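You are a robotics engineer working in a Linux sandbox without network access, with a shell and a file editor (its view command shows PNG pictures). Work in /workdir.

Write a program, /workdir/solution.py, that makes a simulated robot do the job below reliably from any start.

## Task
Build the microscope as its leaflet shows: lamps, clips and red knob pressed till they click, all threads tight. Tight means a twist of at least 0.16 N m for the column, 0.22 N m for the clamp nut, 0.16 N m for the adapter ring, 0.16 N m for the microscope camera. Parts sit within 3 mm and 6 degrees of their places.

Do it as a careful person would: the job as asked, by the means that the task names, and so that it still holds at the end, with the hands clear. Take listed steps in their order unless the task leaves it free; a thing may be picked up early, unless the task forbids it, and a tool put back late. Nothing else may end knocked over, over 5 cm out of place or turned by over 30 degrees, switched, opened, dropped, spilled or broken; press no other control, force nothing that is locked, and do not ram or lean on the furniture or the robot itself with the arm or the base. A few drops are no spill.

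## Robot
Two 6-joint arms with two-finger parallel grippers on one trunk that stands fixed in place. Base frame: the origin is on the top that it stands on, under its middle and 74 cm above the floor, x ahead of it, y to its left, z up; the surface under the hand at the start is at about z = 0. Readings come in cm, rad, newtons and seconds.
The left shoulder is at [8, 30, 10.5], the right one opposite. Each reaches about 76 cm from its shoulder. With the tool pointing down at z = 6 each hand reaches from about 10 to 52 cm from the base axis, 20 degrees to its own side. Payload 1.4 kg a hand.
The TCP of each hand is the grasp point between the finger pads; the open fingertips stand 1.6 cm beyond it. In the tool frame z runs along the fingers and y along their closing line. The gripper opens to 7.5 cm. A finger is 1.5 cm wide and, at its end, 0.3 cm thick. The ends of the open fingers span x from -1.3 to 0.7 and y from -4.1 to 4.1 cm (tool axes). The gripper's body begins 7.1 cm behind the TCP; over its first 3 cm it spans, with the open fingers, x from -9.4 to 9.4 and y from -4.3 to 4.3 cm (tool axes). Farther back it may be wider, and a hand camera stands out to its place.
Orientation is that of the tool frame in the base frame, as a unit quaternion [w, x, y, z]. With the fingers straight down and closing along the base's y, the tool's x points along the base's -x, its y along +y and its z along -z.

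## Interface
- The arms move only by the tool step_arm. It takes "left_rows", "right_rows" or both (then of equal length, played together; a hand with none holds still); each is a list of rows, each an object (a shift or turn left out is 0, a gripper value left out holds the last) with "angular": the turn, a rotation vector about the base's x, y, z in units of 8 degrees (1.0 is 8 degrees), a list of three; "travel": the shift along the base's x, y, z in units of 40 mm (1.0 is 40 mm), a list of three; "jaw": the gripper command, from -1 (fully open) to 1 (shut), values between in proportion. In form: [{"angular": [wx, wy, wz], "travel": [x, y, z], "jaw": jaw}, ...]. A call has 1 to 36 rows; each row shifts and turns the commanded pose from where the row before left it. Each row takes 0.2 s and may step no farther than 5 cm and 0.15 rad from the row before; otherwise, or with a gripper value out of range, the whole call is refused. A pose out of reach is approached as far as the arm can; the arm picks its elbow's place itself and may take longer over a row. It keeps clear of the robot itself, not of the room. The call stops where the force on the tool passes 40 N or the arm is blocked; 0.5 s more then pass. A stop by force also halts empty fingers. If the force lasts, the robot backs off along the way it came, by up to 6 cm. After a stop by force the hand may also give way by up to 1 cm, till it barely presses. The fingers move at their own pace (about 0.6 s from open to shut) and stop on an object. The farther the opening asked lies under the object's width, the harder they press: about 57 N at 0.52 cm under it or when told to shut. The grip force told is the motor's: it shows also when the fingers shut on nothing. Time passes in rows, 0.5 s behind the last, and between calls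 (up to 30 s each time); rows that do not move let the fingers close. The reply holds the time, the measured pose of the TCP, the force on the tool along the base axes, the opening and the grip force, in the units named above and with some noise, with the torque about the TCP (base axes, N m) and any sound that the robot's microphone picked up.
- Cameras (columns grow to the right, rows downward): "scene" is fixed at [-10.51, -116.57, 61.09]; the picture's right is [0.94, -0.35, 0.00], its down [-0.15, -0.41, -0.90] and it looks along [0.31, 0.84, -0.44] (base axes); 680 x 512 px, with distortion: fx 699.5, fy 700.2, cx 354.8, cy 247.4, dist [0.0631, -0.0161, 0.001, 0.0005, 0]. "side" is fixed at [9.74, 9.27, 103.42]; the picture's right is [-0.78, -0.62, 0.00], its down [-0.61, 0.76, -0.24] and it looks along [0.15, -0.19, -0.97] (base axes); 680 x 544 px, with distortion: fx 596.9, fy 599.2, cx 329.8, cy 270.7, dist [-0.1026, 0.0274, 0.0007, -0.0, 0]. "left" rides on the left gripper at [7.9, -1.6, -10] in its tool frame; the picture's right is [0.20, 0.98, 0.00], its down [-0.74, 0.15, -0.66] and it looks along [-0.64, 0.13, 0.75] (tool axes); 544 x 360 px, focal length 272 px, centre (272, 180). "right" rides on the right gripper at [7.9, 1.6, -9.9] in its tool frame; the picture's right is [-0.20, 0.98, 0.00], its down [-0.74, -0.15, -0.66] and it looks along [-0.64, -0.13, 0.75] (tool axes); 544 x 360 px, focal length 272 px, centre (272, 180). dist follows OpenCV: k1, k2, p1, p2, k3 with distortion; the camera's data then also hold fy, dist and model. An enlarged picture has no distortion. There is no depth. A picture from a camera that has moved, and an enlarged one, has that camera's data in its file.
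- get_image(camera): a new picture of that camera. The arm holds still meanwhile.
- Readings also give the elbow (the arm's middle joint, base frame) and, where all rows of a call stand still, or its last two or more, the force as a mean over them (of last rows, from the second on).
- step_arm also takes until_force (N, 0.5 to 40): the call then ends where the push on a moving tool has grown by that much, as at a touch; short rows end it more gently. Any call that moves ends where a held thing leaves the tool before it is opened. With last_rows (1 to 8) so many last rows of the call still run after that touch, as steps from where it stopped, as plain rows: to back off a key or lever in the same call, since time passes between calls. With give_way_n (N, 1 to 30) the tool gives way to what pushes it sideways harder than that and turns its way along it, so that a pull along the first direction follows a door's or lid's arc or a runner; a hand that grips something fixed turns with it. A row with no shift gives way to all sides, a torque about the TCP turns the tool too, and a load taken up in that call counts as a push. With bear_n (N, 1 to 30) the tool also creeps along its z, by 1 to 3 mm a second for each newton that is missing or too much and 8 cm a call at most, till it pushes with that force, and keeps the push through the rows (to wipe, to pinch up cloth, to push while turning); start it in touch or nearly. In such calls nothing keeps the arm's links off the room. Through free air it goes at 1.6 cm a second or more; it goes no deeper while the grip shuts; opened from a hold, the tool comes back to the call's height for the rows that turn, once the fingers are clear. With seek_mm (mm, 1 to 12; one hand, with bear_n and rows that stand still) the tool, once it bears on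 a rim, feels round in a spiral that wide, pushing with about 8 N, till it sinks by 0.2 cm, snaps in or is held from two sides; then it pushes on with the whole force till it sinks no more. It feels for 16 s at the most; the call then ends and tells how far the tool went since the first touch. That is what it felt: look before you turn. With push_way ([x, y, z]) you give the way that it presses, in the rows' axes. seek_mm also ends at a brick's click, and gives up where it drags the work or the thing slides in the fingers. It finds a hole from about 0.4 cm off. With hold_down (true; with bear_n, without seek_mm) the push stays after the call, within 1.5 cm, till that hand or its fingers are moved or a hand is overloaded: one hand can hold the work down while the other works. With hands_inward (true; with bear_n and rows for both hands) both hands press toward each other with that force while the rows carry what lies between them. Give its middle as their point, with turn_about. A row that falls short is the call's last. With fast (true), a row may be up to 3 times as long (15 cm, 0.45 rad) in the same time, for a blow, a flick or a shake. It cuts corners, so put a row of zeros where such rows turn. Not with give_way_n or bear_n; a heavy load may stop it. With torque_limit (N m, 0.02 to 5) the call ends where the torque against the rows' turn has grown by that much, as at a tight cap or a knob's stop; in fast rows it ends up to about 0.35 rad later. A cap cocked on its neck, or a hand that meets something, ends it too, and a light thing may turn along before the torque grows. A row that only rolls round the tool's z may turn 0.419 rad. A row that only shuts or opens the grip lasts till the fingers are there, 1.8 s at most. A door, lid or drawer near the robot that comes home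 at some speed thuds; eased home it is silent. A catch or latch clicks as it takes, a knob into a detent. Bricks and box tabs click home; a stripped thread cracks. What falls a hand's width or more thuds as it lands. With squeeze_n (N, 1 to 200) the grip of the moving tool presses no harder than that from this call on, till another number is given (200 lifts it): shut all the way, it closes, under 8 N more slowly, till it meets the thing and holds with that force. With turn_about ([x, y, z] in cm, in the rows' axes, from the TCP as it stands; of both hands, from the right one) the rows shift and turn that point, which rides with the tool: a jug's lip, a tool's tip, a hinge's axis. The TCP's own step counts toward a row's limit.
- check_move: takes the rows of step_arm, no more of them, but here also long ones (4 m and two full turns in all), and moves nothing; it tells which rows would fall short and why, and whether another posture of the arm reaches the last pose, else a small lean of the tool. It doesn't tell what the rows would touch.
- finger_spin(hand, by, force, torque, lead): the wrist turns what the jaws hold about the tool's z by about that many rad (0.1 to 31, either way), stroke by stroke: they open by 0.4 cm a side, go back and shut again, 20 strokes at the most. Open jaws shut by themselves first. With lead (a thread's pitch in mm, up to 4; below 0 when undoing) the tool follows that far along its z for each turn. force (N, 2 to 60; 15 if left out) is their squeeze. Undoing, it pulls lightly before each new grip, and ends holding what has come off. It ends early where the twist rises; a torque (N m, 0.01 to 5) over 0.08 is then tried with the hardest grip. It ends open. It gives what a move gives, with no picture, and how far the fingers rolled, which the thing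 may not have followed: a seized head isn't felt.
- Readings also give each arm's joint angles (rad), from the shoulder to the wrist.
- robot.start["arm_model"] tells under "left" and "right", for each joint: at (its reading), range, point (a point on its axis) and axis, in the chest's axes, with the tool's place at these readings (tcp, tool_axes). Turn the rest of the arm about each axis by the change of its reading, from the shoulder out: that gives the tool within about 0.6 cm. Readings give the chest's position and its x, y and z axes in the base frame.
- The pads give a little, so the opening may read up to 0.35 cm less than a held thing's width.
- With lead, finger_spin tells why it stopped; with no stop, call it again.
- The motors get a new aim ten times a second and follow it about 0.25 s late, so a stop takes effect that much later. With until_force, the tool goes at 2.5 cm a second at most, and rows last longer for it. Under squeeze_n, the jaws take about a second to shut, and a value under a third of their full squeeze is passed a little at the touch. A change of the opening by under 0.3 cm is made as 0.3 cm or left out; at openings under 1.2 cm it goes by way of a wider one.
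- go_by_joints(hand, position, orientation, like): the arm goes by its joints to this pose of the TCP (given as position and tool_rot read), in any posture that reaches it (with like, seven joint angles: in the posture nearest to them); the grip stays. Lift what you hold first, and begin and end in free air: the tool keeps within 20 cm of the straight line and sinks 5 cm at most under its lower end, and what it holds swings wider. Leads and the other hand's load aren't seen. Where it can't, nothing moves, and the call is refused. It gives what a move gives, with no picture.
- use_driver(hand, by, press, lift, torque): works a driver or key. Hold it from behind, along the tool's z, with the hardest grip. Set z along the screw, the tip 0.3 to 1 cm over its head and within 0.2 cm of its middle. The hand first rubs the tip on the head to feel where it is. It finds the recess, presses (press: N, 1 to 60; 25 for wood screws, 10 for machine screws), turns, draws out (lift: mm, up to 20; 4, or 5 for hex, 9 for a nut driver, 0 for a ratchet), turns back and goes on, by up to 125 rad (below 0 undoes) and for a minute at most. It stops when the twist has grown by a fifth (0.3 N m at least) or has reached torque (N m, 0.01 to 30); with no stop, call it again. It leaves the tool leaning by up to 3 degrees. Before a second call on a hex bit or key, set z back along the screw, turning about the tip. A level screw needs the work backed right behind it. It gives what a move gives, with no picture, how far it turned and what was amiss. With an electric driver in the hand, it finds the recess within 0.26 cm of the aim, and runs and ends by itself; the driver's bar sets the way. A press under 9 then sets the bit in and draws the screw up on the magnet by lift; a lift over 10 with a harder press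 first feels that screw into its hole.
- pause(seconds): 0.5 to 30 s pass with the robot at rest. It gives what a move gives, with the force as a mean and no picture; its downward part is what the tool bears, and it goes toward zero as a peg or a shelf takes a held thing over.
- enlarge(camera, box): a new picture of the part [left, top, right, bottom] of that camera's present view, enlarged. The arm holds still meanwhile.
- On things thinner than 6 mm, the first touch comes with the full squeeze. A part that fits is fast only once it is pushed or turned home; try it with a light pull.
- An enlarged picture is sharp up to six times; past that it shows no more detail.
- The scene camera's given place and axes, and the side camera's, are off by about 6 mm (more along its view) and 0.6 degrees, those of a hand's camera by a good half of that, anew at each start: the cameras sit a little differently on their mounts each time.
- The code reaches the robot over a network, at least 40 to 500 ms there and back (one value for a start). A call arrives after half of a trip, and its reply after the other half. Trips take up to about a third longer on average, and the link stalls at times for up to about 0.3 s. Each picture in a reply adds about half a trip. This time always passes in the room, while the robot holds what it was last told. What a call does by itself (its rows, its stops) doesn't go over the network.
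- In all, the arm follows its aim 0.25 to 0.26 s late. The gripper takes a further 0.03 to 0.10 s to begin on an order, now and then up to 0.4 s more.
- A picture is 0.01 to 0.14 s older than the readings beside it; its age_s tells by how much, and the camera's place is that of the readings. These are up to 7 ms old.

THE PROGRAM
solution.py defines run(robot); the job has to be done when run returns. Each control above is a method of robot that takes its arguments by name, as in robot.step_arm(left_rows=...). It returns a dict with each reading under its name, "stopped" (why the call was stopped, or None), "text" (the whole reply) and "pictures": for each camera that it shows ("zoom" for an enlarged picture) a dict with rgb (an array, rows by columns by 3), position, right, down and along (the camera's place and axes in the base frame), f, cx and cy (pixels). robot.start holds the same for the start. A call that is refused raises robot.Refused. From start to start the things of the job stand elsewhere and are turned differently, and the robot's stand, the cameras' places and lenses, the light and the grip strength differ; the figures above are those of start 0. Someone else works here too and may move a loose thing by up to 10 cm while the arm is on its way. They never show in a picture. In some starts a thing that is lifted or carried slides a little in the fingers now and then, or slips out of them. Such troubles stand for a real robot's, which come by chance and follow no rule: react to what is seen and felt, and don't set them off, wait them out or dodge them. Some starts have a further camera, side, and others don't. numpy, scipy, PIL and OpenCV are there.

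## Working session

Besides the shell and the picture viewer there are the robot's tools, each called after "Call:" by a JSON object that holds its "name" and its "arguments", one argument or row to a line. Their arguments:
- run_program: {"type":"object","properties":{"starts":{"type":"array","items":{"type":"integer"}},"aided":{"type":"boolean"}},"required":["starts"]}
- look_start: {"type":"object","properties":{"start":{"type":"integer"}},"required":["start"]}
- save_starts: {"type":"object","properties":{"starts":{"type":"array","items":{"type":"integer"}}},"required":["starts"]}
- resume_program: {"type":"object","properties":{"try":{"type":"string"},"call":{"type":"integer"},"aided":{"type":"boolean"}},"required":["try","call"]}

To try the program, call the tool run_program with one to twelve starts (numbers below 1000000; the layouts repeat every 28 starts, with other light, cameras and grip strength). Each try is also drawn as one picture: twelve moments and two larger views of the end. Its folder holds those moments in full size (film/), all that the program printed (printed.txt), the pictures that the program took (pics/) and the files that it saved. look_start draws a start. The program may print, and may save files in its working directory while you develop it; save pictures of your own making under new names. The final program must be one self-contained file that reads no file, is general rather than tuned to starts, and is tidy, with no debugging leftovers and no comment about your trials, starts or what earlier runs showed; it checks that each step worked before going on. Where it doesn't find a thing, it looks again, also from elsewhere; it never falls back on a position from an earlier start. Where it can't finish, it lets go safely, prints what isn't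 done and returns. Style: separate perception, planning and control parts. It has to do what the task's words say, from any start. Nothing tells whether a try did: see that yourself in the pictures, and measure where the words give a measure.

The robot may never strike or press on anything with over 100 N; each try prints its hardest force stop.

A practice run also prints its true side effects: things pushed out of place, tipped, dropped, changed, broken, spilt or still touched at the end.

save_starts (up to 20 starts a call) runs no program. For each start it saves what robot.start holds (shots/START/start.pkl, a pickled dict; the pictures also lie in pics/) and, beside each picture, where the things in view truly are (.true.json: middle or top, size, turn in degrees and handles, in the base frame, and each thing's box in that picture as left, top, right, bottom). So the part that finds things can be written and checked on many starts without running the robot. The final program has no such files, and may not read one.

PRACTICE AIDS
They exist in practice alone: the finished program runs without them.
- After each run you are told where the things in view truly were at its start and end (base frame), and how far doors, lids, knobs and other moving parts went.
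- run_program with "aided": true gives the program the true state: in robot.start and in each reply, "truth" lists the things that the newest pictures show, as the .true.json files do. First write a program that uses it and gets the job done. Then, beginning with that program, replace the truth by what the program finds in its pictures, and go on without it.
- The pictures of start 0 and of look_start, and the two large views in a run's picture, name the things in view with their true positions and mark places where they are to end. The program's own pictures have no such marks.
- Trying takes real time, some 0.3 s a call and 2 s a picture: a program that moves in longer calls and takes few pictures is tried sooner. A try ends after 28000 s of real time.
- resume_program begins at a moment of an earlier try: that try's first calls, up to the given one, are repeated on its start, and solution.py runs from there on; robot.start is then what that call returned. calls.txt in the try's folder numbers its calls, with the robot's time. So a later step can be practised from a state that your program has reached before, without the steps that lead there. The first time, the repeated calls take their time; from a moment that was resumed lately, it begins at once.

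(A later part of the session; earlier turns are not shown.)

```bash
cd /workdir && cat src/a_geometry.py src/b_solids.py
```

```text
import re
from copy import copy
from functools import lru_cache
from itertools import cycle

import cv2
import numpy as np
from scipy.spatial import ConvexHull, cKDTree
from scipy.spatial.transform import Rotation

# =====================================================================================
# Geometry.  Lengths in cm, angles in rad; a pose is a 4 x 4 matrix.
# =====================================================================================

EX, EY, EZ = np.eye(3)
DEG = np.pi / 180


def unit(v):
    v = np.asarray(v, float)
    return v / (np.linalg.norm(v, axis=-1, keepdims=True) + 1e-12)


def rot(v):
    """Rotation matrix of a rotation vector."""
    return cv2.Rodrigues(np.asarray(v, float).reshape(3, 1))[0]


def rotvec(m):
    return Rotation.from_matrix(m[:3, :3]).as_rotvec()


def pose(position=(0, 0, 0), turn=None):
    t = np.eye(4)
    t[:3, 3] = position
    if turn is not None:
        t[:3, :3] = turn
    return t


def upright(x, y, z=0.0, yaw=0.0):
    return pose((x, y, z), rot(EZ * yaw))


def inv(t):
    return pose(-t[:3, :3].T @ t[:3, 3], t[:3, :3].T)


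def apply(t, points):
    return np.asarray(points, float) @ t[:3, :3].T + t[:3, 3]


def shifted(t, by):
    return pose(t[:3, 3] + by, t[:3, :3])


def turned(t, turn, about):
    """The pose t after a turn (rotation vector) about a point."""
    r = rot(turn)
    return pose(about + r @ (t[:3, 3] - about), r @ t[:3, :3])


def twist(x):
    """The pose of a small shift x[:3] and turn x[3:]."""
    return pose(x[:3], rot(x[3:]))


def untwist(t):
    return np.r_[t[:3, 3], rotvec(t)]


def carry(t):
    """The 6 x 6 matrix that takes a twist out of the frame t."""
    r, (x, y, z) = t[:3, :3], t[:3, 3]
    return np.block([[r, np.array([[0, -z, y], [z, 0, -x], [-y, x, 0]]) @ r], [np.zeros((3, 3)), r]])


def frame_along(a, b):
    """A frame at a whose z points to b."""
    z = unit(np.subtract(b, a))
    x = unit(np.cross(EY if abs(z[1]) < 0.9 else EX, z))
    return pose(a, np.array([x, np.cross(z, x), z]).T)


def blend(a, b, s):
    return pose(a[:3, 3] + s * (b[:3, 3] - a[:3, 3]),
                rot(s * rotvec(b[:3, :3] @ a[:3, :3].T)) @ a[:3, :3])


def gap(a, b):
    """Distance and angle between two poses."""
    return np.linalg.norm(a[:3, 3] - b[:3, 3]), np.linalg.norm(rotvec(a[:3, :3] @ b[:3, :3].T))


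def yaw_of(t):
    return np.arctan2(t[1, 0], t[0, 0])


def tilt_of(t):
    return np.arccos(np.clip(t[2, 2], -1, 1))


def wrap(a, period=2 * np.pi):
    return (a + period / 2) % period - period / 2


def tool_turn(heading, lean=0.0, roll=0.0):
    """Tool axes with the fingers down, leaning toward the heading, the camera on the near side."""
    return rot(EZ * heading) @ rot(EY * (np.pi - lean)) @ rot(EZ * roll)


# =====================================================================================
# Arm kinematics.  Joints: base, shoulder, elbow, wrist pitch, wrist yaw, wrist roll.
# =====================================================================================

SIDE = {"left": 1.0, "right": -1.0}
OTHER = {"left": "right", "right": "left"}
JOINT_LOW = np.array([-2.583, -1.536, 0.035, -1.536, 0.035, -2.059])
JOINT_HIGH = np.array([3.019, 2.059, 3.054, 1.536, 3.107, 2.059])
SHOULDER_OUT, SHOULDER_UP, UPPER_ARM, WRIST_LINK = 2.0, 10.5, 26.4, 7.4
FOREARM, FOREARM_BEND = np.hypot(24.5, 6.0), np.arctan2(6.0, 24.5)
TCP_FROM_WRIST = np.array([4.4, 0.0, 16.63])


def arm_foot(hand):
    return np.array([6.0, 30.0 * SIDE[hand], 0.0])


def chain(hand, q):
    """Tool pose, and a point on each joint's axis and the axis itself."""
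    s = -SIDE[hand]
    plane = rot(EZ * s * q[0])
    out, across = plane[:, 0], plane[:, 1]

    def along(angle):
        return out * np.sin(angle) + EZ * np.cos(angle)

    shoulder = arm_foot(hand) + SHOULDER_OUT * out + SHOULDER_UP * EZ
    elbow = shoulder + UPPER_ARM * along(q[1])
    wrist = elbow + FOREARM * along(q[1] + q[2] - FOREARM_BEND)
    pitch = q[1] + q[2] + q[3]
    knuckle = wrist + WRIST_LINK * along(pitch)
    r5 = plane @ rot(EY * pitch) @ rot(EX * s * (q[4] - np.pi / 2))
    r6 = r5 @ rot(EZ * s * q[5])
    points = np.array([arm_foot(hand), shoulder, elbow, wrist, knuckle, knuckle])
    axes = np.array([s * EZ, across, across, across, s * r5[:, 0], s * r5[:, 2]])
    return pose(knuckle + r6 @ TCP_FROM_WRIST, r6), points, axes


def joints_for(hand, tool):
    """Joint angles for a tool pose, or None where the arm is too short."""
    s = -SIDE[hand]
    r = tool[:3, :3]
    knuckle = tool[:3, 3] - r @ TCP_FROM_WRIST - arm_foot(hand)
    heading = np.arctan2(knuckle[1], knuckle[0])
    m = rot(-EZ * heading) @ r
    pitch = np.arctan2(m[0, 2], m[2, 2]) % (2 * np.pi)
    swing = -np.arcsin(np.clip(m[1, 2], -1, 1))
    roll = np.arctan2(m[1, 0], m[1, 1])
    out = np.hypot(knuckle[0], knuckle[1]) - SHOULDER_OUT - WRIST_LINK * np.sin(pitch)
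    up = knuckle[2] - SHOULDER_UP - WRIST_LINK * np.cos(pitch)
    c = (out * out + up * up - UPPER_ARM ** 2 - FOREARM ** 2) / (2 * UPPER_ARM * FOREARM)
    if abs(c) >= 1:
        return None
    bend = np.arccos(c)
    shoulder = np.arctan2(out, up) - np.arctan2(FOREARM * np.sin(bend), UPPER_ARM + FOREARM * c)
    elbow = bend + FOREARM_BEND
    return np.array([s * heading, shoulder, elbow, pitch - shoulder - elbow, np.pi / 2 + s * swing, s * roll])


def joint_room(q):
    """How far the joints are from their ends, and the elbow from being all but straight."""
    return -1.0 if q is None else min((q - JOINT_LOW).min(), (JOINT_HIGH - q).min(), q[2] - FOREARM_BEND - 0.33)


def gravity_torques(hand, q):
    """The torque (N m) that the arm's weight puts on each joint."""
    tool, points, axes = chain(hand, q)
    middles = np.array([(points[1] + points[2]) / 2, (points[2] + points[3]) / 2, points[3], points[4],
                        points[4] + 5 * tool[:3, 2]])
    weights = np.array([1.2, 1.0, 0.45, 0.4, 0.6])[:, None] * 0.0981
    return np.array([axes[j] @ np.cross((weights * (middles - points[j]))[max(j - 1, 0):].sum(0), -EZ)
                     for j in range(6)])


def weight_torques(hand, q):
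    """The torque (N m) on each joint from a weight of one newton at the TCP."""
    tool, points, axes = chain(hand, q)
    return (axes * np.cross(tool[:3, 3] - points, -EZ)).sum(1) / 100
from a_geometry import *

# =====================================================================================
# Solids: what parts and hands are made of.  Each can be hit by rays, tells its
# distance from points, and lists the edges that an eye at some place would see.
# =====================================================================================

BLACK, SLATE, WHITE, STEEL = (58, 58, 58), (78, 80, 84), (222, 217, 203), (178, 180, 178)
SOOT, PEWTER = (16, 16, 16), (122, 124, 122)
RED, BLUE, BRASS, WOOD = (205, 70, 55), (50, 120, 200), (200, 160, 50), (178, 152, 122)


class Solid:
    def moved(self, place):
        twin = copy(self)
        twin.frame, twin.middle = place @ self.frame, apply(place, self.middle)
        return twin


class Lathe(Solid):
    """A turned solid.  Its profile (r, z) runs outward, up and inward again."""

    def __init__(self, profile, colour, at=(0, 0, 0), turn=None, paint=None):
        self.frame = pose(at, turn)
        self.profile = p = np.array(profile, float)
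        self.start, self.step = p[:-1], np.diff(p, axis=0)
        self.normal = unit(self.step[:, ::-1] * (1, -1))
        self.colour = np.array([(paint or {}).get(i, colour) for i in range(len(p) - 1)], float)
        low, high = p[:, 1].min(), p[:, 1].max()
        self.middle = apply(self.frame, (0, 0, (low + high) / 2))
        self.reach = np.hypot(p[:, 0].max(), (high - low) / 2)

    def hit(self, eye, rays):
        """Length along each ray to the surface, and the normal and colour there."""
        r0, z0 = self.start.T[:, :, None]
        dr, dz = self.step.T[:, :, None]
        dz = np.where(np.abs(dz) < 1e-3, 1e-3, dz)
        slope = dr / dz
        level = r0 + slope * (eye[2] - z0)
        a = rays[:, 0] ** 2 + rays[:, 1] ** 2 - (slope * rays[:, 2]) ** 2
        b = rays[:, :2] @ eye[:2] - level * slope * rays[:, 2]
        c = eye[0] ** 2 + eye[1] ** 2 - level ** 2
        with np.errstate(invalid="ignore", divide="ignore"):
            root = np.sqrt(b * b - a * c)
            t = np.stack([(-b - root) / a, (-b + root) / a])
            s = (eye[2] + t * rays[:, 2] - z0) / dz
            t = np.where((s >= 0) & (s <= 1) & (t > 0), t, np.inf).min(0)
        face, t = t.argmin(0), t.min(0)
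        outward = unit((eye + np.where(np.isfinite(t), t, 0)[:, None] * rays)[:, :2])
        return t, np.c_[outward * self.normal[face, :1], self.normal[face, 1]], self.colour[face]

    def distance(self, points):
        p = np.c_[np.hypot(points[:, 0], points[:, 1]), points[:, 2]][:, None] - self.start
        s = np.clip((p * self.step).sum(2) / (self.step ** 2).sum(1), 0, 1)
        d = np.linalg.norm(p - s[..., None] * self.step, axis=2).min(1)
        with np.errstate(invalid="ignore", divide="ignore"):
            s = p[..., 1] / self.step[:, 1]
            crossings = ((p[..., 1] > 0) != (p[..., 1] > self.step[:, 1])) & (s * self.step[:, 0] > p[..., 0])
        return np.where(crossings.sum(1) % 2 == 1, -d, d)

    def edges(self, eye, spacing):
        """Points on rims and outlines, and the edges' directions there."""
        points, tangents = [], []
        for r, z in np.unique(self.profile[self.profile[:, 0] > 0.05], axis=0):
            count = int(np.clip(2 * np.pi * r / spacing, 8, 400))
            a = (np.arange(count) + 0.5) * 2 * np.pi / count
            points.append(np.c_[r * np.cos(a), r * np.sin(a), np.full(count, z)])
            tangents.append(np.c_[-np.sin(a), np.cos(a), np.zeros(count)])
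        away, bearing = np.hypot(eye[0], eye[1]), np.arctan2(eye[1], eye[0])
        for (r, z), (dr, dz), (nr, nz) in zip(self.start, self.step, self.normal):
            c = (r - nz / nr * (eye[2] - z)) / (away + 1e-9) if nr > 0.2 else 2.0
            count = int(round(np.hypot(dr, dz) / spacing))
            if abs(c) < 1 and count:
                s = (np.arange(count) + 0.5) / count
                for a in (bearing - np.arccos(c), bearing + np.arccos(c)):
                    out = np.array([np.cos(a), np.sin(a), 0])
                    points.append(np.outer(r + s * dr, out) + np.outer(z + s * dz, EZ))
                    tangents.append(np.tile(unit(dr * out + dz * EZ), (count, 1)))
        return np.vstack(points), np.vstack(tangents)

    def skin(self, spacing):
        """Points all over the surface."""
        points = []
        for start, step in zip(self.start, self.step):
            for s in np.linspace(0, 1, 2 + int(np.hypot(*step) / spacing)):
                r, z = start + s * step
                a = np.linspace(0, 2 * np.pi, 1 + int(np.ceil(2 * np.pi * r / spacing)), endpoint=False)
                points.append(np.c_[r * np.cos(a), r * np.sin(a), np.full(len(a), z)])
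        return np.vstack(points)


class Hull(Solid):
    """A convex solid with flat faces."""

    def __init__(self, corners, colour):
        self.frame = np.eye(4)
        self.corners = corners = np.array(corners, float)
        hull = ConvexHull(corners)
        self.triangles = corners[hull.simplices]
        self.planes = np.unique(hull.equations.round(6), axis=0)
        self.colour = np.array(colour, float)
        self.middle = (corners.min(0) + corners.max(0)) / 2
        self.reach = np.linalg.norm(corners - self.middle, axis=1).max()
        normals = hull.equations[:, :3]
        self.lines = [(*corners[np.delete(hull.simplices[i], k)], normals[i], normals[j])
                      for i, beside in enumerate(hull.neighbors) for k, j in enumerate(beside)
                      if j > i and normals[i] @ normals[j] < 0.99999]

    def hit(self, eye, rays):
        slope = self.planes[:, :3] @ rays.T
        t = -(self.planes @ np.r_[eye, 1])[:, None] / np.where(np.abs(slope) < 1e-12, 1e-12, slope)
        enter = np.where(slope <= -1e-12, t, -np.inf)
        face, enter, leave = enter.argmax(0), enter.max(0), np.where(slope > -1e-12, t, np.inf).min(0)
        return (np.where((enter < leave) & (enter > 0), enter, np.inf), self.planes[face, :3],
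                np.tile(self.colour, (len(rays), 1)))

    def distance(self, points):
        return (points @ self.planes[:, :3].T + self.planes[:, 3]).max(1)

    def edges(self, eye, spacing):
        points, tangents = [np.zeros((0, 3))], [np.zeros((0, 3))]
        for a, b, first, second in self.lines:
            facing = int(first @ (eye - a) > 0) + int(second @ (eye - a) > 0)
            count = int(np.linalg.norm(b - a) / spacing + 0.7)
            if count and (facing == 1 or facing == 2 and first @ second < 0.8):
                points.append(a + np.outer((np.arange(count) + 0.5) / count, b - a))
                tangents.append(np.tile(unit(b - a), (count, 1)))
        return np.vstack(points), np.vstack(tangents)

    def skin(self, spacing):
        points = []
        for a, b, c in self.triangles:
            n = 1 + int(max(np.linalg.norm(b - a), np.linalg.norm(c - a), np.linalg.norm(c - b)) / spacing * 1.5)
            points += [a + (b - a) * i / n + (c - a) * j / n for i in range(n + 1) for j in range(n + 1 - i)]
        points = np.array(points)
        first = np.unique(np.round(points / spacing), axis=0, return_index=True)[1]
        return np.vstack([self.corners, points[first]])


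def box(x, y, z, colour):
    return Hull([(a, b, c) for a in x for b in y for c in z], colour)


def slab(x, y, z, corner, colour, bevel=0.0):
    """A box with rounded upright edges."""
    arc = np.linspace(0, np.pi / 2, 5)
    levels = [(z[0], corner), (z[1] - bevel, corner), (z[1], corner - bevel)][:3 if bevel else 2]
    return Hull([(a + sa * (r * np.cos(t) - corner), b + sb * (r * np.sin(t) - corner), c)
                 for a, sa in zip(x, (-1, 1)) for b, sb in zip(y, (-1, 1)) for t in arc for c, r in levels], colour)


def rod(radius, z, colour, at=(0, 0), bevel=0.0):
    top = [(radius, z[1] - bevel), (radius - bevel, z[1])] if bevel else [(radius, z[1])]
    return Lathe([(0, z[0]), (radius, z[0]), *top, (0, z[1])], colour, (*at, 0))


def tube(bore, radius, z, colour, at=(0, 0), bevel=0.0):
    top = [(bore + bevel, z[1]), (bore, z[1] - bevel)] if bevel else [(bore, z[1])]
    return Lathe([(bore, z[0]), (radius, z[0]), (radius, z[1]), *top, (bore, z[0])], colour, (*at, 0))


def wire(a, b, radius, colour):
    length, frame = np.linalg.norm(np.subtract(b, a)), frame_along(a, b)
    return Lathe([(0, 0), (radius, 0), (radius, length), (0, length)], colour, a, frame[:3, :3])


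class Shape:
    """Solids that move together."""

    def __init__(self, *solids):
        self.solids = solids
        middles = np.array([s.middle for s in solids])
        reaches = np.array([s.reach for s in solids])[:, None]
        self.middle = ((middles - reaches).min(0) + (middles + reaches).max(0)) / 2
        self.reach = (np.linalg.norm(middles - self.middle, axis=1) + reaches[:, 0]).max()
        self.skins = {}

    def skin(self, spacing=0.5):
        if spacing not in self.skins:
            points = np.vstack([apply(s.frame, s.skin(spacing)) for s in self.solids])
            self.skins[spacing] = points[np.unique(np.round(points / spacing * 2), axis=0, return_index=True)[1]]
        return self.skins[spacing]

    def distance(self, place, points, limit):
        """Least distance from the points; anything beyond the limit is told as the limit."""
        points = points[np.linalg.norm(points - apply(place, self.middle), axis=1) < self.reach + limit]
        points, least = apply(inv(place), points), limit
        for solid in self.solids if len(points) else ():
            near = points[np.linalg.norm(points - solid.middle, axis=1) < solid.reach + least]
            if len(near):
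                least = min(least, solid.distance(apply(inv(solid.frame), near)).min())
        return least

    def edges(self, place, eye, spacing):
        points, tangents = [], []
        for solid in self.solids:
            p, t = solid.edges(apply(inv(place @ solid.frame), eye), spacing)
            points.append(apply(solid.frame, p))
            tangents.append(t @ solid.frame[:3, :3].T)
        return np.vstack(points), np.vstack(tangents)


def cast(things, eye, rays):
    """Follow unit rays into (shape, place) pairs: length, index of the thing hit (or -1), lit colour."""
    length, which, colour = np.full(len(rays), np.inf), np.full(len(rays), -1), np.zeros((len(rays), 3))

    def toward(middle, reach, among):
        offset = middle - eye
        slack = offset @ offset - reach * reach
        return among if slack <= 0 else among[rays[among] @ offset > np.sqrt(slack)]

    for index, (shape, place) in enumerate(things):
        bundle = toward(apply(place, shape.middle), shape.reach, np.arange(len(rays)))
        for solid in shape.solids if len(bundle) else ():
            some = toward(apply(place, solid.middle), solid.reach, bundle)
            if len(some):
                frame = place @ solid.frame
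                t, normal, paint = solid.hit(apply(inv(frame), eye), rays[some] @ frame[:3, :3])
                nearer = t < length[some]
                light = 0.62 + 0.38 * (normal[nearer] @ frame[2, :3])
                some = some[nearer]
                length[some], which[some], colour[some] = t[nearer], index, paint[nearer] * light[:, None]
    return length, which, colour


def share_seen(eye, points, things):
    """The part of some points that no thing hides from an eye."""
    depth = np.linalg.norm(points - eye, axis=1)
    return (cast(things, eye, (points - eye) / depth[:, None])[0] > depth - 0.3).mean()
```

```bash
cd /workdir && cat src/c_kit.py && cat t26.py
```

```text
from b_solids import *

# =====================================================================================
# The kit.  Each part's origin is where its main axis meets its seat; z is up, and
# seen from the front of the microscope x points right and y away.
# =====================================================================================

COLUMN_AT, STAGE_AT, KNOB_AT = (0.0, 7.5), (0.0, -2.5), (5.8, -8.5)
CLIPS_AT, LAMPS_AT = ((-2.2, 1.8), (2.2, 1.8)), ((-5.8, 4.2), (5.8, 4.2))
TRAY_LAMPS, TRAY_CLIPS = ((-7.25, 2.25), (-2.5, 2.25)), ((2.5, 3.25), (7.0, 3.25))
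TRAY_WASHER, TRAY_PLATE, TRAY_MONITOR, TRAY_COLUMN = (-6.2, -5.4), (2.0, -7.0), (3.0, 8.4), (-7.15, 8.1)
ARM_LENGTH = 10.0

SHAPES = {
    "base": Shape(
        slab((-8, 8), (-11, 11), (0.48, 2.0), 1.49, WHITE, 0.18),
        tube(3.05, 3.57, (2.0, 2.3), SLATE, STAGE_AT, 0.14),
        rod(1.7, (2.0, 2.58), STEEL, COLUMN_AT, 0.05), rod(0.48, (2.58, 4.05), STEEL, COLUMN_AT, 0.1),
        rod(0.8, (2.0, 2.28), STEEL, KNOB_AT), rod(0.3, (2.28, 3.32), STEEL, KNOB_AT, 0.12),
        *[tube(0.32, 0.8, (2.0, 3.19), BLACK, at, 0.12) for at in LAMPS_AT],
        *[tube(0.22, 0.6, (2.0, 2.87), STEEL, at, 0.1) for at in CLIPS_AT]),
    "tray": Shape(
        slab((-9.5, 9.5), (-10, 10), (0, 0.6), 0.3, WOOD),
        *[tube(0.35, 0.8, (0.6, 1.9), WOOD, at) for at in TRAY_LAMPS],
        *[tube(0.25, 0.59, (0.6, 1.6), WOOD, at) for at in TRAY_CLIPS],
        rod(1.05, (0.6, 1.5), WOOD, TRAY_WASHER), rod(2.1, (0.6, 1.5), WOOD, TRAY_PLATE)),
    "knob": Shape(rod(1.11, (0, 1.67), RED, bevel=0.14)),
    "plate": Shape(rod(2.99, (0, 0.56), BLACK)),
    "clip": Shape(
        rod(0.58, (0, 1.24), STEEL, bevel=0.1), rod(0.2, (-0.7, 0), STEEL),
        Hull([(x, y, z + dz) for x in (-0.36, 0.36) for y, z in ((-0.4, 0.17), (-4.19, -0.12)) for dz in (-0.01, 0)],
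             STEEL)),
    "lamp": Shape(
        rod(0.74, (0, 2.4), BLACK, bevel=0.14), rod(0.3, (-1.0, 0), BRASS), rod(0.26, (2.4, 4.61), BLACK),
        wire((0, 0, 4.61), (0, -0.3, 5.02), 0.26, BLACK), wire((0, -0.3, 5.02), (0, -1.0, 5.31), 0.26, BLACK),
        Lathe([(0, 0), (0.45, 0), (0.74, 0.29), (0.74, 1.98), (0.6, 1.98), (0, 1.98)], BLACK, (0, -1.0, 5.31),
              rot(EX * 120 * DEG), paint={4: WHITE})),
    "column": Shape(Lathe([(0, 0), (1.41, 0), (1.41, 4.97), (1.0, 4.97), (1.0, 17.98), (0.7, 18.28), (0.38, 18.28),
                           (0.38, 19.86), (0.3, 19.98), (0, 19.98)], STEEL)),
    "collar": Shape(tube(1.05, 1.78, (0, 1.18), BLUE)),
    "lamp bracket": Shape(
        tube(1.04, 1.7, (0, 1.96), SLATE), box((-1.0, 1.0), (-6.8, -1.4), (0, 1.12), SLATE),
        Lathe([(2.28, 0), (3.3, 0), (3.3, 0.95), (3.0, 0.95), (2.86, 0.78), (2.86, 0.28), (2.28, 0.28), (2.28, 0)],
              SLATE, (0, -ARM_LENGTH, 0))),
    "spacer": Shape(tube(1.04, 1.5, (0, 4.47), BLACK)),
    "ring light": Shape(Lathe([(1.5, 0), (2.8, 0), (2.8, 2.19), (2.5, 2.19), (2.1, 2.19), (1.8, 2.19), (1.5, 1.88),
                               (1.5, 0)], WHITE, paint={3: BLACK})),
    "focus arm": Shape(
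        tube(1.04, 1.8, (0, 3.96), WHITE), box((-1.48, 1.48), (-7.75, -1.55), (0, 2.93), WHITE),
        tube(1.94, 2.6, (0, 2.96), WHITE, (0, -ARM_LENGTH), 0.17),
        *[Lathe([(0, 1.48), (1.31, 1.48), (1.31, 2.65), (1.16, 2.8), (0, 2.8)], BLACK, (0, -4.5, 1.48),
                rot(EY * s * np.pi / 2)) for s in (-1, 1)]),
    "screen bracket": Shape(
        tube(1.04, 1.7, (0, 1.56), BLACK), box((1.3, 15.43), (-1.15, 1.15), (0, 0.66), BLACK),
        *[box((3.5, 15.43), y, (0.66, 1.76), BLACK) for y in ((-1.15, -0.74), (0.74, 1.15))],
        *[box(x, (-1.15, 1.15), (0.66, 1.76), BLACK) for x in ((3.5, 3.92), (15.02, 15.43))]),
    "washer": Shape(tube(0.45, 1.5, (0, 0.28), BRASS)),
    "nut": Shape(Lathe([(0, 0), (1.19, 0), (1.19, 0.8), (1.8, 0.8), (1.8, 2.08), (1.6, 2.28), (0, 2.28)], BLACK)),
    "lens": Shape(Lathe([(0, 0), (1.5, 0), (1.5, 1.0), (1.9, 1.42), (1.9, 1.86), (1.9, 2.08), (1.9, 5.97), (2.2, 5.97),
                         (2.2, 6.48), (1.71, 6.48), (1.71, 8.89), (1.21, 8.89), (1.21, 9.34), (1.09, 9.46),
                         (0.9, 9.46), (0, 9.46)], BLACK,
                        paint={4: BRASS, 6: STEEL, 7: STEEL, 8: STEEL, 11: STEEL, 12: STEEL, 13: STEEL})),
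    "adapter": Shape(Lathe([(0, 0), (1.8, 0), (1.8, 1.78), (1.21, 1.78), (1.21, 2.23), (1.09, 2.35), (0.9, 2.35),
                            (0, 2.35)], PEWTER, paint={6: SOOT})),
    "camera": Shape(
        rod(1.58, (0, 0.95), BLACK), slab((-2.32, 2.32), (-2.32, 2.32), (0.95, 4.18), 0.3, BLUE),
        *[box((-1.7, 1.7), (0.6 * k - 0.11, 0.6 * k + 0.11), (4.18, 4.2), BLACK) for k in np.arange(-2.5, 3)]),
    "monitor": Shape(box((-5.45, 5.45), (-0.7, 0.7), (0, 7.15), STEEL),
                     box((-4.98, 4.98), (-0.72, -0.7), (1.75, 6.75), BLACK)),
}


# How the parts on the tray stand on it, and how the others lie on the table: yaw and its range either way.
ON_TRAY = {
    "plate": upright(*TRAY_PLATE, 1.5), "washer": upright(*TRAY_WASHER, 1.5), "column": upright(*TRAY_COLUMN, 0.6),
    "monitor": upright(*TRAY_MONITOR, 0.8),
    **{f"lamp {i + 1}": upright(*at, 1.9) for i, at in enumerate(TRAY_LAMPS)},
    **{f"clip {i + 1}": upright(*at, 1.6) for i, at in enumerate(TRAY_CLIPS)}}
ON_TABLE = {"base": (-90, 24), "tray": (-90, 24), "focus arm": (-90, 30), "lamp bracket": (-90, 30),
            "screen bracket": (-90, 36), "ring light": (0, 0), "lens": (0, 0), "camera": (0, 87), "collar": (0, 0),
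            "knob": (0, 0), "spacer": (0, 0), "nut": (0, 0), "adapter": (0, 0)}


def kind(name):
    return name.rstrip(" 12")


def shape_of(name):
    return SHAPES[kind(name)]


@lru_cache(32)
def is_round(name):
    return all(isinstance(s, Lathe) and np.allclose(s.frame, np.eye(4)) for s in shape_of(name).solids)


def shows_yaw(name):
    return not is_round(name)


def laid_out(name):
    """The poses in which a thing may stand at the start."""
    middle, wide = ON_TABLE[name]
    return [[upright(0, 0, 0, yaw * DEG) for yaw in np.arange(middle - wide, middle + wide + 1, 6)]]


def any_way(name):
    """The poses in which a thing may lie: for each side that it can rest on, its turns about the vertical."""
    skin = shape_of(name).skin(0.3)
    hull, sides = ConvexHull(skin), [-EZ] * (name in ("base", "tray"))
    for corners, plane in zip(skin[hull.simplices] - skin.mean(0), hull.equations) if not sides else ():
        down = unit((np.hypot(*plane[:2]), 0, plane[2])) if is_round(name) else plane[:3]
        if np.linalg.lstsq(corners.T, plane[:3], rcond=None)[0].min() >= 0 and all(down @ side < 0.94 for side in sides):
            sides.append(down)
    poses = []
    for down in sorted(sides, key=lambda side: side[2]):
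        turn = Rotation.align_vectors([-EZ], [down])[0].as_matrix()
        rest = pose(-EZ * (skin @ turn[2]).min() * (name != "base"), turn)
        yaws = [0] if is_round(name) and abs(down[2]) > 0.99 else np.arange(0, 360, 6) * DEG
        poses.append([upright(0, 0, 0, yaw) @ rest for yaw in yaws])
    return poses


# =====================================================================================
# The robot's own shape.  Hand parts are in the tool frame.
# =====================================================================================

OPEN = 7.5
FINGER_TIP = [(0.61, 0, 1.44), (0.61, 0.29, 1.44), (-0.57, 0, 1.44), (-0.57, 0.29, 1.44)]
FINGER_WAIST = [(0.5, 0.04, -0.84), (0.5, 0.73, -0.84), (-2.53, 0.04, -0.84), (-2.53, 0.45, -0.84)]
FINGER_ROOT = [(0.71, 0.38, -5.7), (0.71, 2.49, -5.7), (-7.17, 0.44, -5.7), (-7.17, 1.68, -5.7)]
CAMERA_MOUNT = {
    "left": pose((7.896, -1.64, -10.035), Rotation.from_matrix(np.transpose(
        [(0.203, 0.9792, 0), (-0.7385, 0.1531, -0.6566), (-0.643, 0.1332, 0.7542)])).as_matrix()),
    "right": pose((7.901, 1.629, -9.914), Rotation.from_matrix(np.transpose(
        [(-0.2027, 0.9792, 0), (-0.7385, -0.1529, -0.6567), (-0.6431, -0.1331, 0.7542)])).as_matrix())}
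LINK_RADIUS = 3.6
MAST = Shape(rod(5.0, (0, 8), BLACK), rod(2.8, (8, 60), BLACK))


def camera_stalk(hand):
    return np.array([(-1.6, -0.5 * SIDE[hand], -13.0), (8.9, -1.8 * SIDE[hand], -11.1)])


@lru_cache(64)
def fingers_shape(opening):
    return Shape(*[Hull((np.array(corners) + (0, opening / 2, 0)) * (1, side, 1), BLACK) for side in (-1, 1)
                   for corners in (FINGER_TIP + FINGER_WAIST, FINGER_WAIST + FINGER_ROOT)])


@lru_cache(64)
def palm_shape(opening):
    half = max(4.7, opening / 2 + 2.6)
    return Shape(box((-9.4, 0.9), (-half, half), (-8.5, -5.3), BLACK), rod(2.9, (-19.5, -8.5), BLACK, (-4.4, 0)),
                 box((-9.4, -7.3), (-2, 2), (-11.5, -8.5), BLACK))


@lru_cache(2)
def camera_shape(hand):
    root, end = camera_stalk(hand)
    return Shape(wire(root, end, 0.7, BLACK), wire(end - (1.5, 0, 0), end + (1.5, 0, 0), 1.8, BLACK))


@lru_cache(8)
def link_shape(length):
    return Shape(rod(LINK_RADIUS, (-3, length + 3), BLACK))


def skeleton(hand, q):
    """The tool's pose, and points along the arm: foot, shoulder, elbow, wrist, knuckle and the end of its motor."""
    tool, points, axes = chain(hand, q)
    return tool, np.vstack([points[:5], points[4] + 6.2 * SIDE[hand] * axes[4]])


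def link_things(hand, q):
    """The links of an arm as (shape, place) pairs."""
    points = skeleton(hand, q)[1]
    return [(link_shape(round(np.linalg.norm(b - a))), frame_along(a, b)) for a, b in zip(points, points[1:])]
import sys; sys.path.insert(0,'dev')
from shapefit import *
def pebble(w,z,r,colour):
    t=np.linspace(0,np.pi/2,4); ball=[(np.cos(a)*np.cos(b),np.sin(a)*np.cos(b),np.sin(b)) for a in t for b in t]
    half=np.array([w,w,(z[1]-z[0])/2])-r
    return Hull([(half+r*np.array(p))*(sx,sy,sz)+EZ*np.mean(z) for p in ball for sx in(-1,1) for sy in(-1,1) for sz in(-1,1)],colour)
def cam(p):
    return Shape(rod(p['n'],(0,p['z0']),BLACK),pebble(p['w'],(p['z0'],p['z1']),p['r'],BLUE),*[box((-p['l'],p['l']),(p['p']*k-p['s'],p['p']*k+p['s']),(p['z1']-.05,p['z1']+.02),BLACK) for k in np.arange(-2.5,3)])
p=dict(n=1.7,z0=1.0,z1=4.4,w=2.5,r=.3,l=1.8,p=.64,s=.11)
G=noted('039','camera',[1128,1129,1131,1137,1140,1143,1145,1146,1160,1163,1167,1212,1215,1217,1222,1225],prior=(1e4,1e4,1e4,1e7,1e7,1e7))+noted('036','camera',[1020,1021,1023],prior=(1e4,1e4,1e4,1e7,1e7,1e7))
for g in G: g['around']=[]
for it in range(2): sh=shapefit(cam,p,G,list(range(6)),spans=(16,12,10,7,5,4,3,3) if not it else (5,4,3,2),fixed=('w',))
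ims=[]
for g in [G[i] for i in (1,3,5,8,14,15)]:
    v=g['views'][0]; o=Outline(v,sh,g['place'],(),400); px=v.project(apply(g['place'],o.points)); ok=np.abs(o.match(px,3))<1.5; im=v.rgb.copy()
    for a,k in zip(px,ok): cv2.circle(im,tuple((a*16).round().astype(int).tolist()),12,(0,255,0) if k else (255,0,255),-1,cv2.LINE_AA,4)
    ims.append(cv2.resize(im,(435,288)))
cv2.imwrite('v/a.png',np.vstack([np.hstack(ims[:3]),np.hstack(ims[3:])])[...,::-1]); print([g['place'][2,3].round(2) for g in G])
```

```bash
cd /workdir && cat src/d_sight.py src/e_belief.py
```

```text
from c_kit import *

# =====================================================================================
# Perception, part 1: pictures, and shapes fitted to their edges.
# =====================================================================================


class View:
    """One picture of a hand's camera."""

    def __init__(self, picture, hand, camera, hidden_by=()):
        self.rgb, self.hand, self.camera, self.hidden_by = picture["rgb"], hand, camera, list(hidden_by)
        self.f, self.centre = float(picture["f"]), np.array([picture["cx"], picture["cy"]]) - 0.5
        self.size = np.array(self.rgb.shape[1::-1])
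        self.tone = cv2.GaussianBlur(np.log(self.rgb.astype(np.float32) + 25), (0, 0), 0.8)
        self.level = cv2.GaussianBlur(self.rgb.astype(np.float32) / 255, (0, 0), 0.7)

    def reduced(self, times):
        small = cv2.resize(self.rgb, None, fx=1 / times, fy=1 / times, interpolation=cv2.INTER_AREA)
        cx, cy = (self.centre + 0.5) / times
        return View(dict(rgb=small, f=self.f / times, cx=cx, cy=cy), self.hand, self.camera, self.hidden_by)

    def project(self, points):
        c = apply(inv(self.camera), points)
        return self.centre + self.f * c[..., :2] / np.maximum(c[..., 2:], 1e-3)

    def rays(self, pixels):
        return unit(np.c_[(pixels - self.centre) / self.f, np.ones(len(pixels))]) @ self.camera[:3, :3].T

    def inside(self, pixels, margin=2):
        return ((pixels > margin) & (pixels < self.size - 1 - margin)).all(-1)

    def sample(self, pixels, image=None):
        image = self.tone if image is None else image
        flat = pixels.reshape(-1, 2).astype(np.float32)
        padded = np.vstack([flat, np.zeros((-len(flat) % 1024 or 1024, 2), np.float32)]).reshape(-1, 1024, 2)
        values = cv2.remap(image, padded, None, cv2.INTER_LINEAR, borderMode=cv2.BORDER_REPLICATE)
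        return values.reshape(padded.size // 2, -1)[:len(flat)].reshape(*pixels.shape[:-1], values[0, 0].size)

    def motion(self, place, points):
        """How the pixels of a thing's points move with a twist of the thing: (point, 2, 6)."""
        local = inv(self.camera) @ place
        c = apply(local, points)
        slope = np.zeros((len(c), 2, 3))
        slope[:, 0, 0] = slope[:, 1, 1] = 1
        slope[:, :, 2] = -c[:, :2] / c[:, 2:]
        slope = (slope * self.f / c[:, 2, None, None]) @ local[:3, :3]
        return np.concatenate([slope, np.cross(points[:, None], slope)], axis=2)

    def pixel_size(self, point):
        """The length that a pixel spans at a point."""
        return max(apply(inv(self.camera), point)[2], 5.0) / self.f


class Outline:
    """The edges of a shape that should show in a view, with the colour step expected at each."""

    def __init__(self, view, shape, place, around=(), most=300, rim_only=False):
        eye, scale = view.camera[:3, 3], view.pixel_size(apply(place, shape.middle))
        points, tangents = shape.edges(place, eye, 3.0 * scale)
        keep = np.flatnonzero(view.inside(view.project(apply(place, points)), 4))
        keep = keep[thinned(len(keep), 3 * most)]
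        points, tangents = points[keep], tangents[keep]
        world = apply(place, points)
        pixels = view.project(world)
        normals = unit(view.project(world + 0.01 * tangents @ place[:3, :3].T) - pixels)[:, ::-1] * (1, -1)
        probes = np.vstack([pixels + k * normals for k in (0, -1.2, 1.2, -2.6, 2.6)])
        things = [(shape, place), *around, *view.hidden_by]
        length, which, colour = (a.reshape(5, len(points), *a.shape[1:]) for a in cast(things, eye, view.rays(probes)))
        depth = np.linalg.norm(world - eye, axis=1)
        covered = (which[1:] > 0) & (length[1:] < depth - 0.3 - 6 * scale)
        seen = (length[0] > depth - 0.06 - 2 * scale) & ~covered.any(0)
        tone = np.log(colour + 25)
        step = tone[2] - tone[1]
        steady = (np.abs(tone[3] - tone[1]).max(1) < 0.12) & (np.abs(tone[4] - tone[2]).max(1) < 0.12)
        free = (which[1] < 0) != (which[2] < 0)
        dark = np.where((which[1] < 0)[:, None], colour[2], colour[1]).max(1) < 90
        step[free] = np.where(dark[free, None], np.where(which[1, free] < 0, -0.5, 0.5)[:, None], 0)
        strength = np.linalg.norm(step, axis=1)
        jump = np.abs(np.minimum(length[1], 1e3) - np.minimum(length[2], 1e3)) > 0.6 + 12 * scale
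        plain = free if rim_only else free | (strength > 0.2) | jump & (strength > 0.1)
        keep = np.flatnonzero(seen & steady & plain)
        keep = keep[thinned(len(keep), most)]
        self.view, self.points, self.normals = view, points[keep], normals[keep]
        self.firm = (free | (np.abs(colour[2] - colour[1]).max(1) > 40))[keep]
        self.step = np.where((strength[keep] > 0.45)[:, None], unit(step[keep]), 0)

    def strength(self, change):
        return np.where(self.step.any(1), np.maximum((change * self.step).sum(-1), 0), np.linalg.norm(change, axis=-1))

    def response(self, pixels, width=1.0):
        """How well, from 0 to 1, the picture shows each edge at these pixels (..., edge, 2), give or take a width."""
        across = 0.8 * width * self.normals
        change = self.strength(self.view.sample(pixels + across) - self.view.sample(pixels - across))
        return np.minimum(change / (0.2 * width ** 0.3), 1)

    def match(self, pixels, span):
        """For each edge the offset along its normal of the likeliest step in the picture (nan if none)."""
        offsets = np.arange(-np.ceil(span) - 1, np.ceil(span) + 1.01, 0.5)
        spots = pixels + offsets[:, None, None] * self.normals
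        along, level = self.normals[:, ::-1] * (1, -1), self.view.level
        r = self.strength(sum(self.view.sample(spots + k * along + 0.8 * self.normals, level)
                              - self.view.sample(spots + k * along - 0.8 * self.normals, level) for k in (-1, 0, 1)) / 3)
        peak = (r[1:-1] >= r[:-2]) & (r[1:-1] > r[2:]) & (r[1:-1] > 0.022)
        near = np.exp(-0.5 * (offsets[1:-1, None] / (0.6 * span + 0.5)) ** 2)
        merit = np.where(peak, np.sqrt(np.minimum(r[1:-1], 0.25)) * near, 0)
        best, column = merit.argmax(0) + 1, np.arange(len(pixels))
        a, b, c = r[best - 1, column], r[best, column], r[best + 1, column]
        found = offsets[best] + 0.25 * (a - c) / np.minimum(a - 2 * b + c, -1e-9)
        return np.where(merit.max(0) > 0, found, np.nan)


def thinned(count, most):
    return np.linspace(0, count - 1, min(count, most)).astype(int)


class Fit:
    """A shape's place as a picture shows it, starting from a guess and the guess's covariance.

    place is the result, information and pull its weight and gradient as twists of the shape, share the part
    of its edges that were found, and surprise how far it lies from the guess in standard deviations."""

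    def __init__(self, view, shape, guess, doubt, around=(), rim_only=False):
        self.view, self.place, self.share, self.count, self.surprise = view, guess, 0.0, 0, 0.0
        scale = view.pixel_size(apply(guess, shape.middle))
        self.tolerance = max(1.0, 0.04 / scale)
        left = self.hunt(shape, doubt, around, rim_only)
        outline = Outline(view, shape, self.place, around, 150, rim_only)
        if len(outline.points) < 12:
            return
        weight = np.linalg.inv(doubt + 1e-9 * np.eye(6))
        slopes = np.einsum("ni,nij->nj", outline.normals, view.motion(self.place, outline.points))
        span = min(2.5 * np.sqrt(np.einsum("ni,ij,nj->n", slopes, left, slopes).max()), 14)
        for span in np.geomspace(max(span, 3 * self.tolerance), 2 * self.tolerance, 3 if span < 7 else 5):
            outline = Outline(view, shape, self.place, around, 300, rim_only)
            if len(outline.points) < 12:
                return
            offsets = outline.match(view.project(apply(self.place, outline.points)), span)
            slopes = np.einsum("ni,nij->nj", outline.normals, view.motion(self.place, outline.points))
            found, offsets = np.isfinite(offsets), np.nan_to_num(offsets)
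            away, x = untwist(inv(guess) @ self.place), np.zeros(6)
            for width in (0.6, 0.4, 0.3, 0.3):
                w = found / (1 + ((offsets - slopes @ x) / (width * span)) ** 2) ** 2 / (0.45 * span) ** 2
                self.information = slopes.T @ (slopes * w[:, None])
                x = np.linalg.solve(self.information + weight, slopes.T @ (w * offsets) - weight @ away)
            self.place, misses = self.place @ twist(x), offsets - slopes @ x
        self.pull, self.count = slopes.T @ (w * misses), len(misses)
        self.share = np.average(found & (np.abs(misses) < self.tolerance), weights=0.2 + 0.8 * outline.firm)
        self.surprise = np.sqrt((away + x) @ weight @ (away + x))
        self.blur(shape, scale)

    def hunt(self, shape, doubt, around, rim_only):
        """Try the outline at the places that the doubt allows, from coarse to fine; tells the doubt that is left."""
        for _ in range(4):
            values, vectors = np.linalg.eigh(doubt)
            root = vectors * np.sqrt(np.maximum(values, 0))
            outline = Outline(self.view, shape, self.place, around, 100, rim_only)
            if len(outline.points) < 12:
                break
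            slopes = np.einsum("ni,nij->nj", outline.normals, self.view.motion(self.place, outline.points)) @ root
            _, gains, ways = np.linalg.svd(slopes / np.sqrt(len(slopes)), full_matrices=False)
            if gains[0] < 1.3 * self.tolerance:
                break
            step = 1.3
            while np.prod(1 + 2 * np.floor(3.2 * gains / step)) > 9000:
                step *= 1.15
            counts = np.floor(3.2 * gains / step)
            grid = np.stack(np.meshgrid(*[np.arange(-n, n + 1) * step / gain for n, gain in zip(counts, gains + 1e-9)]), -1)
            grid = grid.reshape(-1, 6)[(grid.reshape(-1, 6) ** 2).sum(1) < 13]
            twists = grid @ ways @ root.T
            turns = Rotation.from_rotvec(twists[:, 3:]).as_matrix()
            pixels = self.view.project(apply(self.place, outline.points @ turns.transpose(0, 2, 1) + twists[:, None, :3]))
            merit = outline.response(pixels, max(1.0, 0.55 * step)).mean(1) - 0.008 * (grid ** 2).sum(1)
            self.place = self.place @ twist(twists[merit.argmax()])
            root = root @ ways.T * np.minimum(1, 0.6 * step / (gains + 1e-9))
            doubt = root @ root.T
        return doubt

    def blur(self, shape, scale):
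        """Allow for errors that all edges share: those of the shape's measures and of the picture's sharpness."""
        sight = shape.middle - apply(inv(self.place), self.view.camera[:3, 3])
        slack = np.hypot(0.012, 0.12 * scale)
        floor = np.diag(np.repeat([slack, 1.3 * slack / shape.reach], 3) ** 2)
        floor[:3, :3] += np.outer(sight, sight) * (1.3 * slack / shape.reach) ** 2
        about = carry(pose(shape.middle))
        soften = np.linalg.inv(np.eye(6) + self.information @ about @ floor @ about.T)
        self.information, self.pull = soften @ self.information, soften @ self.pull
from d_sight import *

# =====================================================================================
# Perception, part 2: one Kalman filter over the arms' errors and the places of things.
# =====================================================================================


def spread(shift, turn):
    """Covariance of a twist from standard deviations (cm, degrees), each one number or three."""
    return np.diag(np.r_[np.broadcast_to(shift, 3), np.broadcast_to(turn, 3) * DEG] ** 2)


class ArmError:
    """True joint angles less read ones: offsets, sag under weight, play, and a rest that drifts with posture."""

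    DRIFT = np.array([0.05, 0.05, 0.05, 0.08, 0.08, 0.08]) * DEG
    DOUBT = np.r_[np.array([1.2, 1.5, 1.5, 2.0, 2.0, 2.0, 0.1, 0.15, 0.5, 0.5, 0.1, 0.05, 0.05]) * DEG, DRIFT]
    FREE_JOINTS = [0, 4, 5]

    def __init__(self, hand):
        self.hand, self.q, self.side_of_play = hand, None, np.zeros(6)
        self.x = np.zeros(len(self.DOUBT))

    def terms(self, q):
        eye = np.eye(6)
        return np.c_[eye, np.diag(gravity_torques(self.hand, q))[:, 1:5],
                     np.diag(-self.side_of_play)[:, self.FREE_JOINTS], eye]

    def true_joints(self, q=None):
        q = self.q if q is None else q
        return q + self.terms(q) @ self.x

    def read_joints(self, true):
        q = true - self.terms(true) @ self.x
        return true - self.terms(q) @ self.x

    def slopes(self):
        _, points, axes = chain(self.hand, self.true_joints())
        return np.c_[np.cross(points, axes), axes].T @ self.terms(self.q)


class Belief:
    """Frames hang on each other, on the table (None) or on a wrist (the hand's name)."""

    def __init__(self):
        self.cov, self.slots = np.zeros((0, 0)), {}
        self.local, self.parent, self.lost = {}, {}, set()
        self.errors = {hand: ArmError(hand) for hand in SIDE}
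        self.opening = dict.fromkeys(SIDE, OPEN)
        for hand in SIDE:
            self.renew(hand, np.diag(ArmError.DOUBT ** 2))
            self.put(hand + " fingers", np.eye(4), spread(0.04, 0.1), hand)
            self.put(hand + " eye", CAMERA_MOUNT[hand], spread((0.19, 0.19, 0.42), 0.25), hand)
        for name in ON_TABLE:
            self.put(name, np.eye(4), spread(1, 1))
            self.forget(name)
        for name, local in ON_TRAY.items():
            self.put(name, local, spread((0.15, 0.15, 0.03), 2.5 if "lamp" in name else (0.5, 0.5, 2.5)), "tray")

    def renew(self, name, cov):
        if name not in self.slots:
            self.slots[name] = slice(len(self.cov), len(self.cov) + len(cov))
            self.cov = np.pad(self.cov, (0, len(cov)))
        slot = self.slots[name]
        self.cov[slot], self.cov[:, slot] = 0, 0
        self.cov[slot, slot] = cov

    def put(self, name, local, doubt, parent=None):
        """Set a frame afresh on its parent."""
        self.renew(name, doubt)
        self.local[name], self.parent[name] = local, parent
        self.lost.discard(name)

    def hang(self, name, parent):
        """Hang a frame on another parent where it is."""
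        change = self.slopes(name, parent)
        self.local[name], self.parent[name] = inv(self.place(parent)) @ self.place(name), parent
        slot = self.slots[name]
        self.cov[slot] = change @ self.cov
        self.cov[:, slot] = self.cov @ change.T

    def loosen(self, name, doubt):
        self.cov[self.slots[name], self.slots[name]] += doubt

    def forget(self, name):
        self.local[name], self.parent[name] = self.place(name), None
        self.lost.add(name)

    def knows(self, name):
        return self.root(name) not in self.lost

    def names(self):
        return [name for name in self.local if kind(name) in SHAPES and self.knows(name)]

    def riders(self, name):
        """The things that hang on a thing, also by way of others."""
        children = [child for child, parent in self.parent.items() if parent == name and kind(child) in SHAPES]
        return children + [rider for child in children for rider in self.riders(child)]

    def with_fittings(self, name):
        """The shape of a thing together with the low things on it."""
        fittings = [(shape_of(rider), self.local[rider]) for rider in self.riders(name) if self.parent[rider] == name]
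        return Shape(*shape_of(name).solids, *[solid.moved(local) for shape, local in fittings for solid in shape.solids
                                               if apply(local, shape.skin(1.0))[:, 2].max() < 7.8])

    def root(self, name):
        """The thing on the table, or the hand, that a frame hangs on in the end."""
        while name not in SIDE and self.parent[name] is not None:
            name = self.parent[name]
        return name

    def held(self, hand):
        return [name for name in self.names() if self.root(name) == hand]

    def things(self, leave_out=()):
        return [(shape_of(name), self.place(name)) for name in self.names() if name not in leave_out]

    def hand_things(self, hand, tool=None, opening=None):
        tool = self.place(hand + " fingers") if tool is None else tool
        opening = round(self.opening[hand] if opening is None else opening, 1)
        return [(fingers_shape(opening), tool), (palm_shape(opening), tool)]

    def arm_things(self, hand, q=None, opening=None):
        q = self.errors[hand].true_joints() if q is None else q
        tool = chain(hand, q)[0]
        return [*self.hand_things(hand, tool, opening), (camera_shape(hand), tool), *link_things(hand, q)]

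    def place(self, name):
        if name is None:
            return np.eye(4)
        if name in SIDE:
            return chain(name, self.errors[name].true_joints())[0]
        return self.place(self.parent[name]) @ self.local[name]

    def world_slopes(self, name):
        slopes = np.zeros((6, len(self.cov)))
        while name is not None and name not in SIDE:
            slopes[:, self.slots[name]] = carry(self.place(name))
            name = self.parent[name]
        if name is not None:
            slopes[:, self.slots[name]] = self.errors[name].slopes()
        return slopes

    def slopes(self, name, seen_from):
        """How the state moves a frame against another one, as a twist of the first."""
        return carry(inv(self.place(name))) @ (self.world_slopes(name) - self.world_slopes(seen_from))

    def doubt(self, name, seen_from):
        slopes = self.slopes(name, seen_from)
        return slopes @ self.cov @ slopes.T

    def read_joints(self, hand, q):
        error = self.errors[hand]
        if error.q is not None and np.abs(q - error.q).max() < 0.0015:
            return
        if error.q is not None:
            error.side_of_play = np.clip(error.side_of_play + (q - error.q) / (0.15 * DEG), -1, 1)
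            kept = np.exp(-np.abs(q - error.q) / 0.25 - np.abs(q - error.q).max() / 0.6)
            rows = np.arange(self.slots[hand].stop - 6, self.slots[hand].stop)
            error.x[-6:] *= kept
            self.cov[rows] *= kept[:, None]
            self.cov[:, rows] *= kept
            self.cov[rows, rows] += (1 - kept ** 2) * ArmError.DRIFT ** 2 + (q != error.q) * 0.0003 ** 2
        error.q = q

    def shift(self, x):
        for name, slot in self.slots.items():
            if name in SIDE:
                self.errors[name].x += x[slot]
            else:
                self.local[name] = self.local[name] @ twist(x[slot])

    def fuse(self, name, seen_from, relative, information, pull=np.zeros(6)):
        """Take in a measurement of a frame's place in another frame."""
        total = np.zeros(len(self.cov))
        for _ in range(3):
            slopes = self.slopes(name, seen_from)
            miss = untwist(inv(self.place(name)) @ self.place(seen_from) @ relative) + slopes @ total
            gain = self.cov @ slopes.T @ np.linalg.inv(np.eye(6) + information @ slopes @ self.cov @ slopes.T)
            step = gain @ (information @ miss + pull) - total
            self.shift(step)
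            total += step
        self.cov = self.cov - gain @ information @ slopes @ self.cov
        self.cov = (self.cov + self.cov.T) / 2
```

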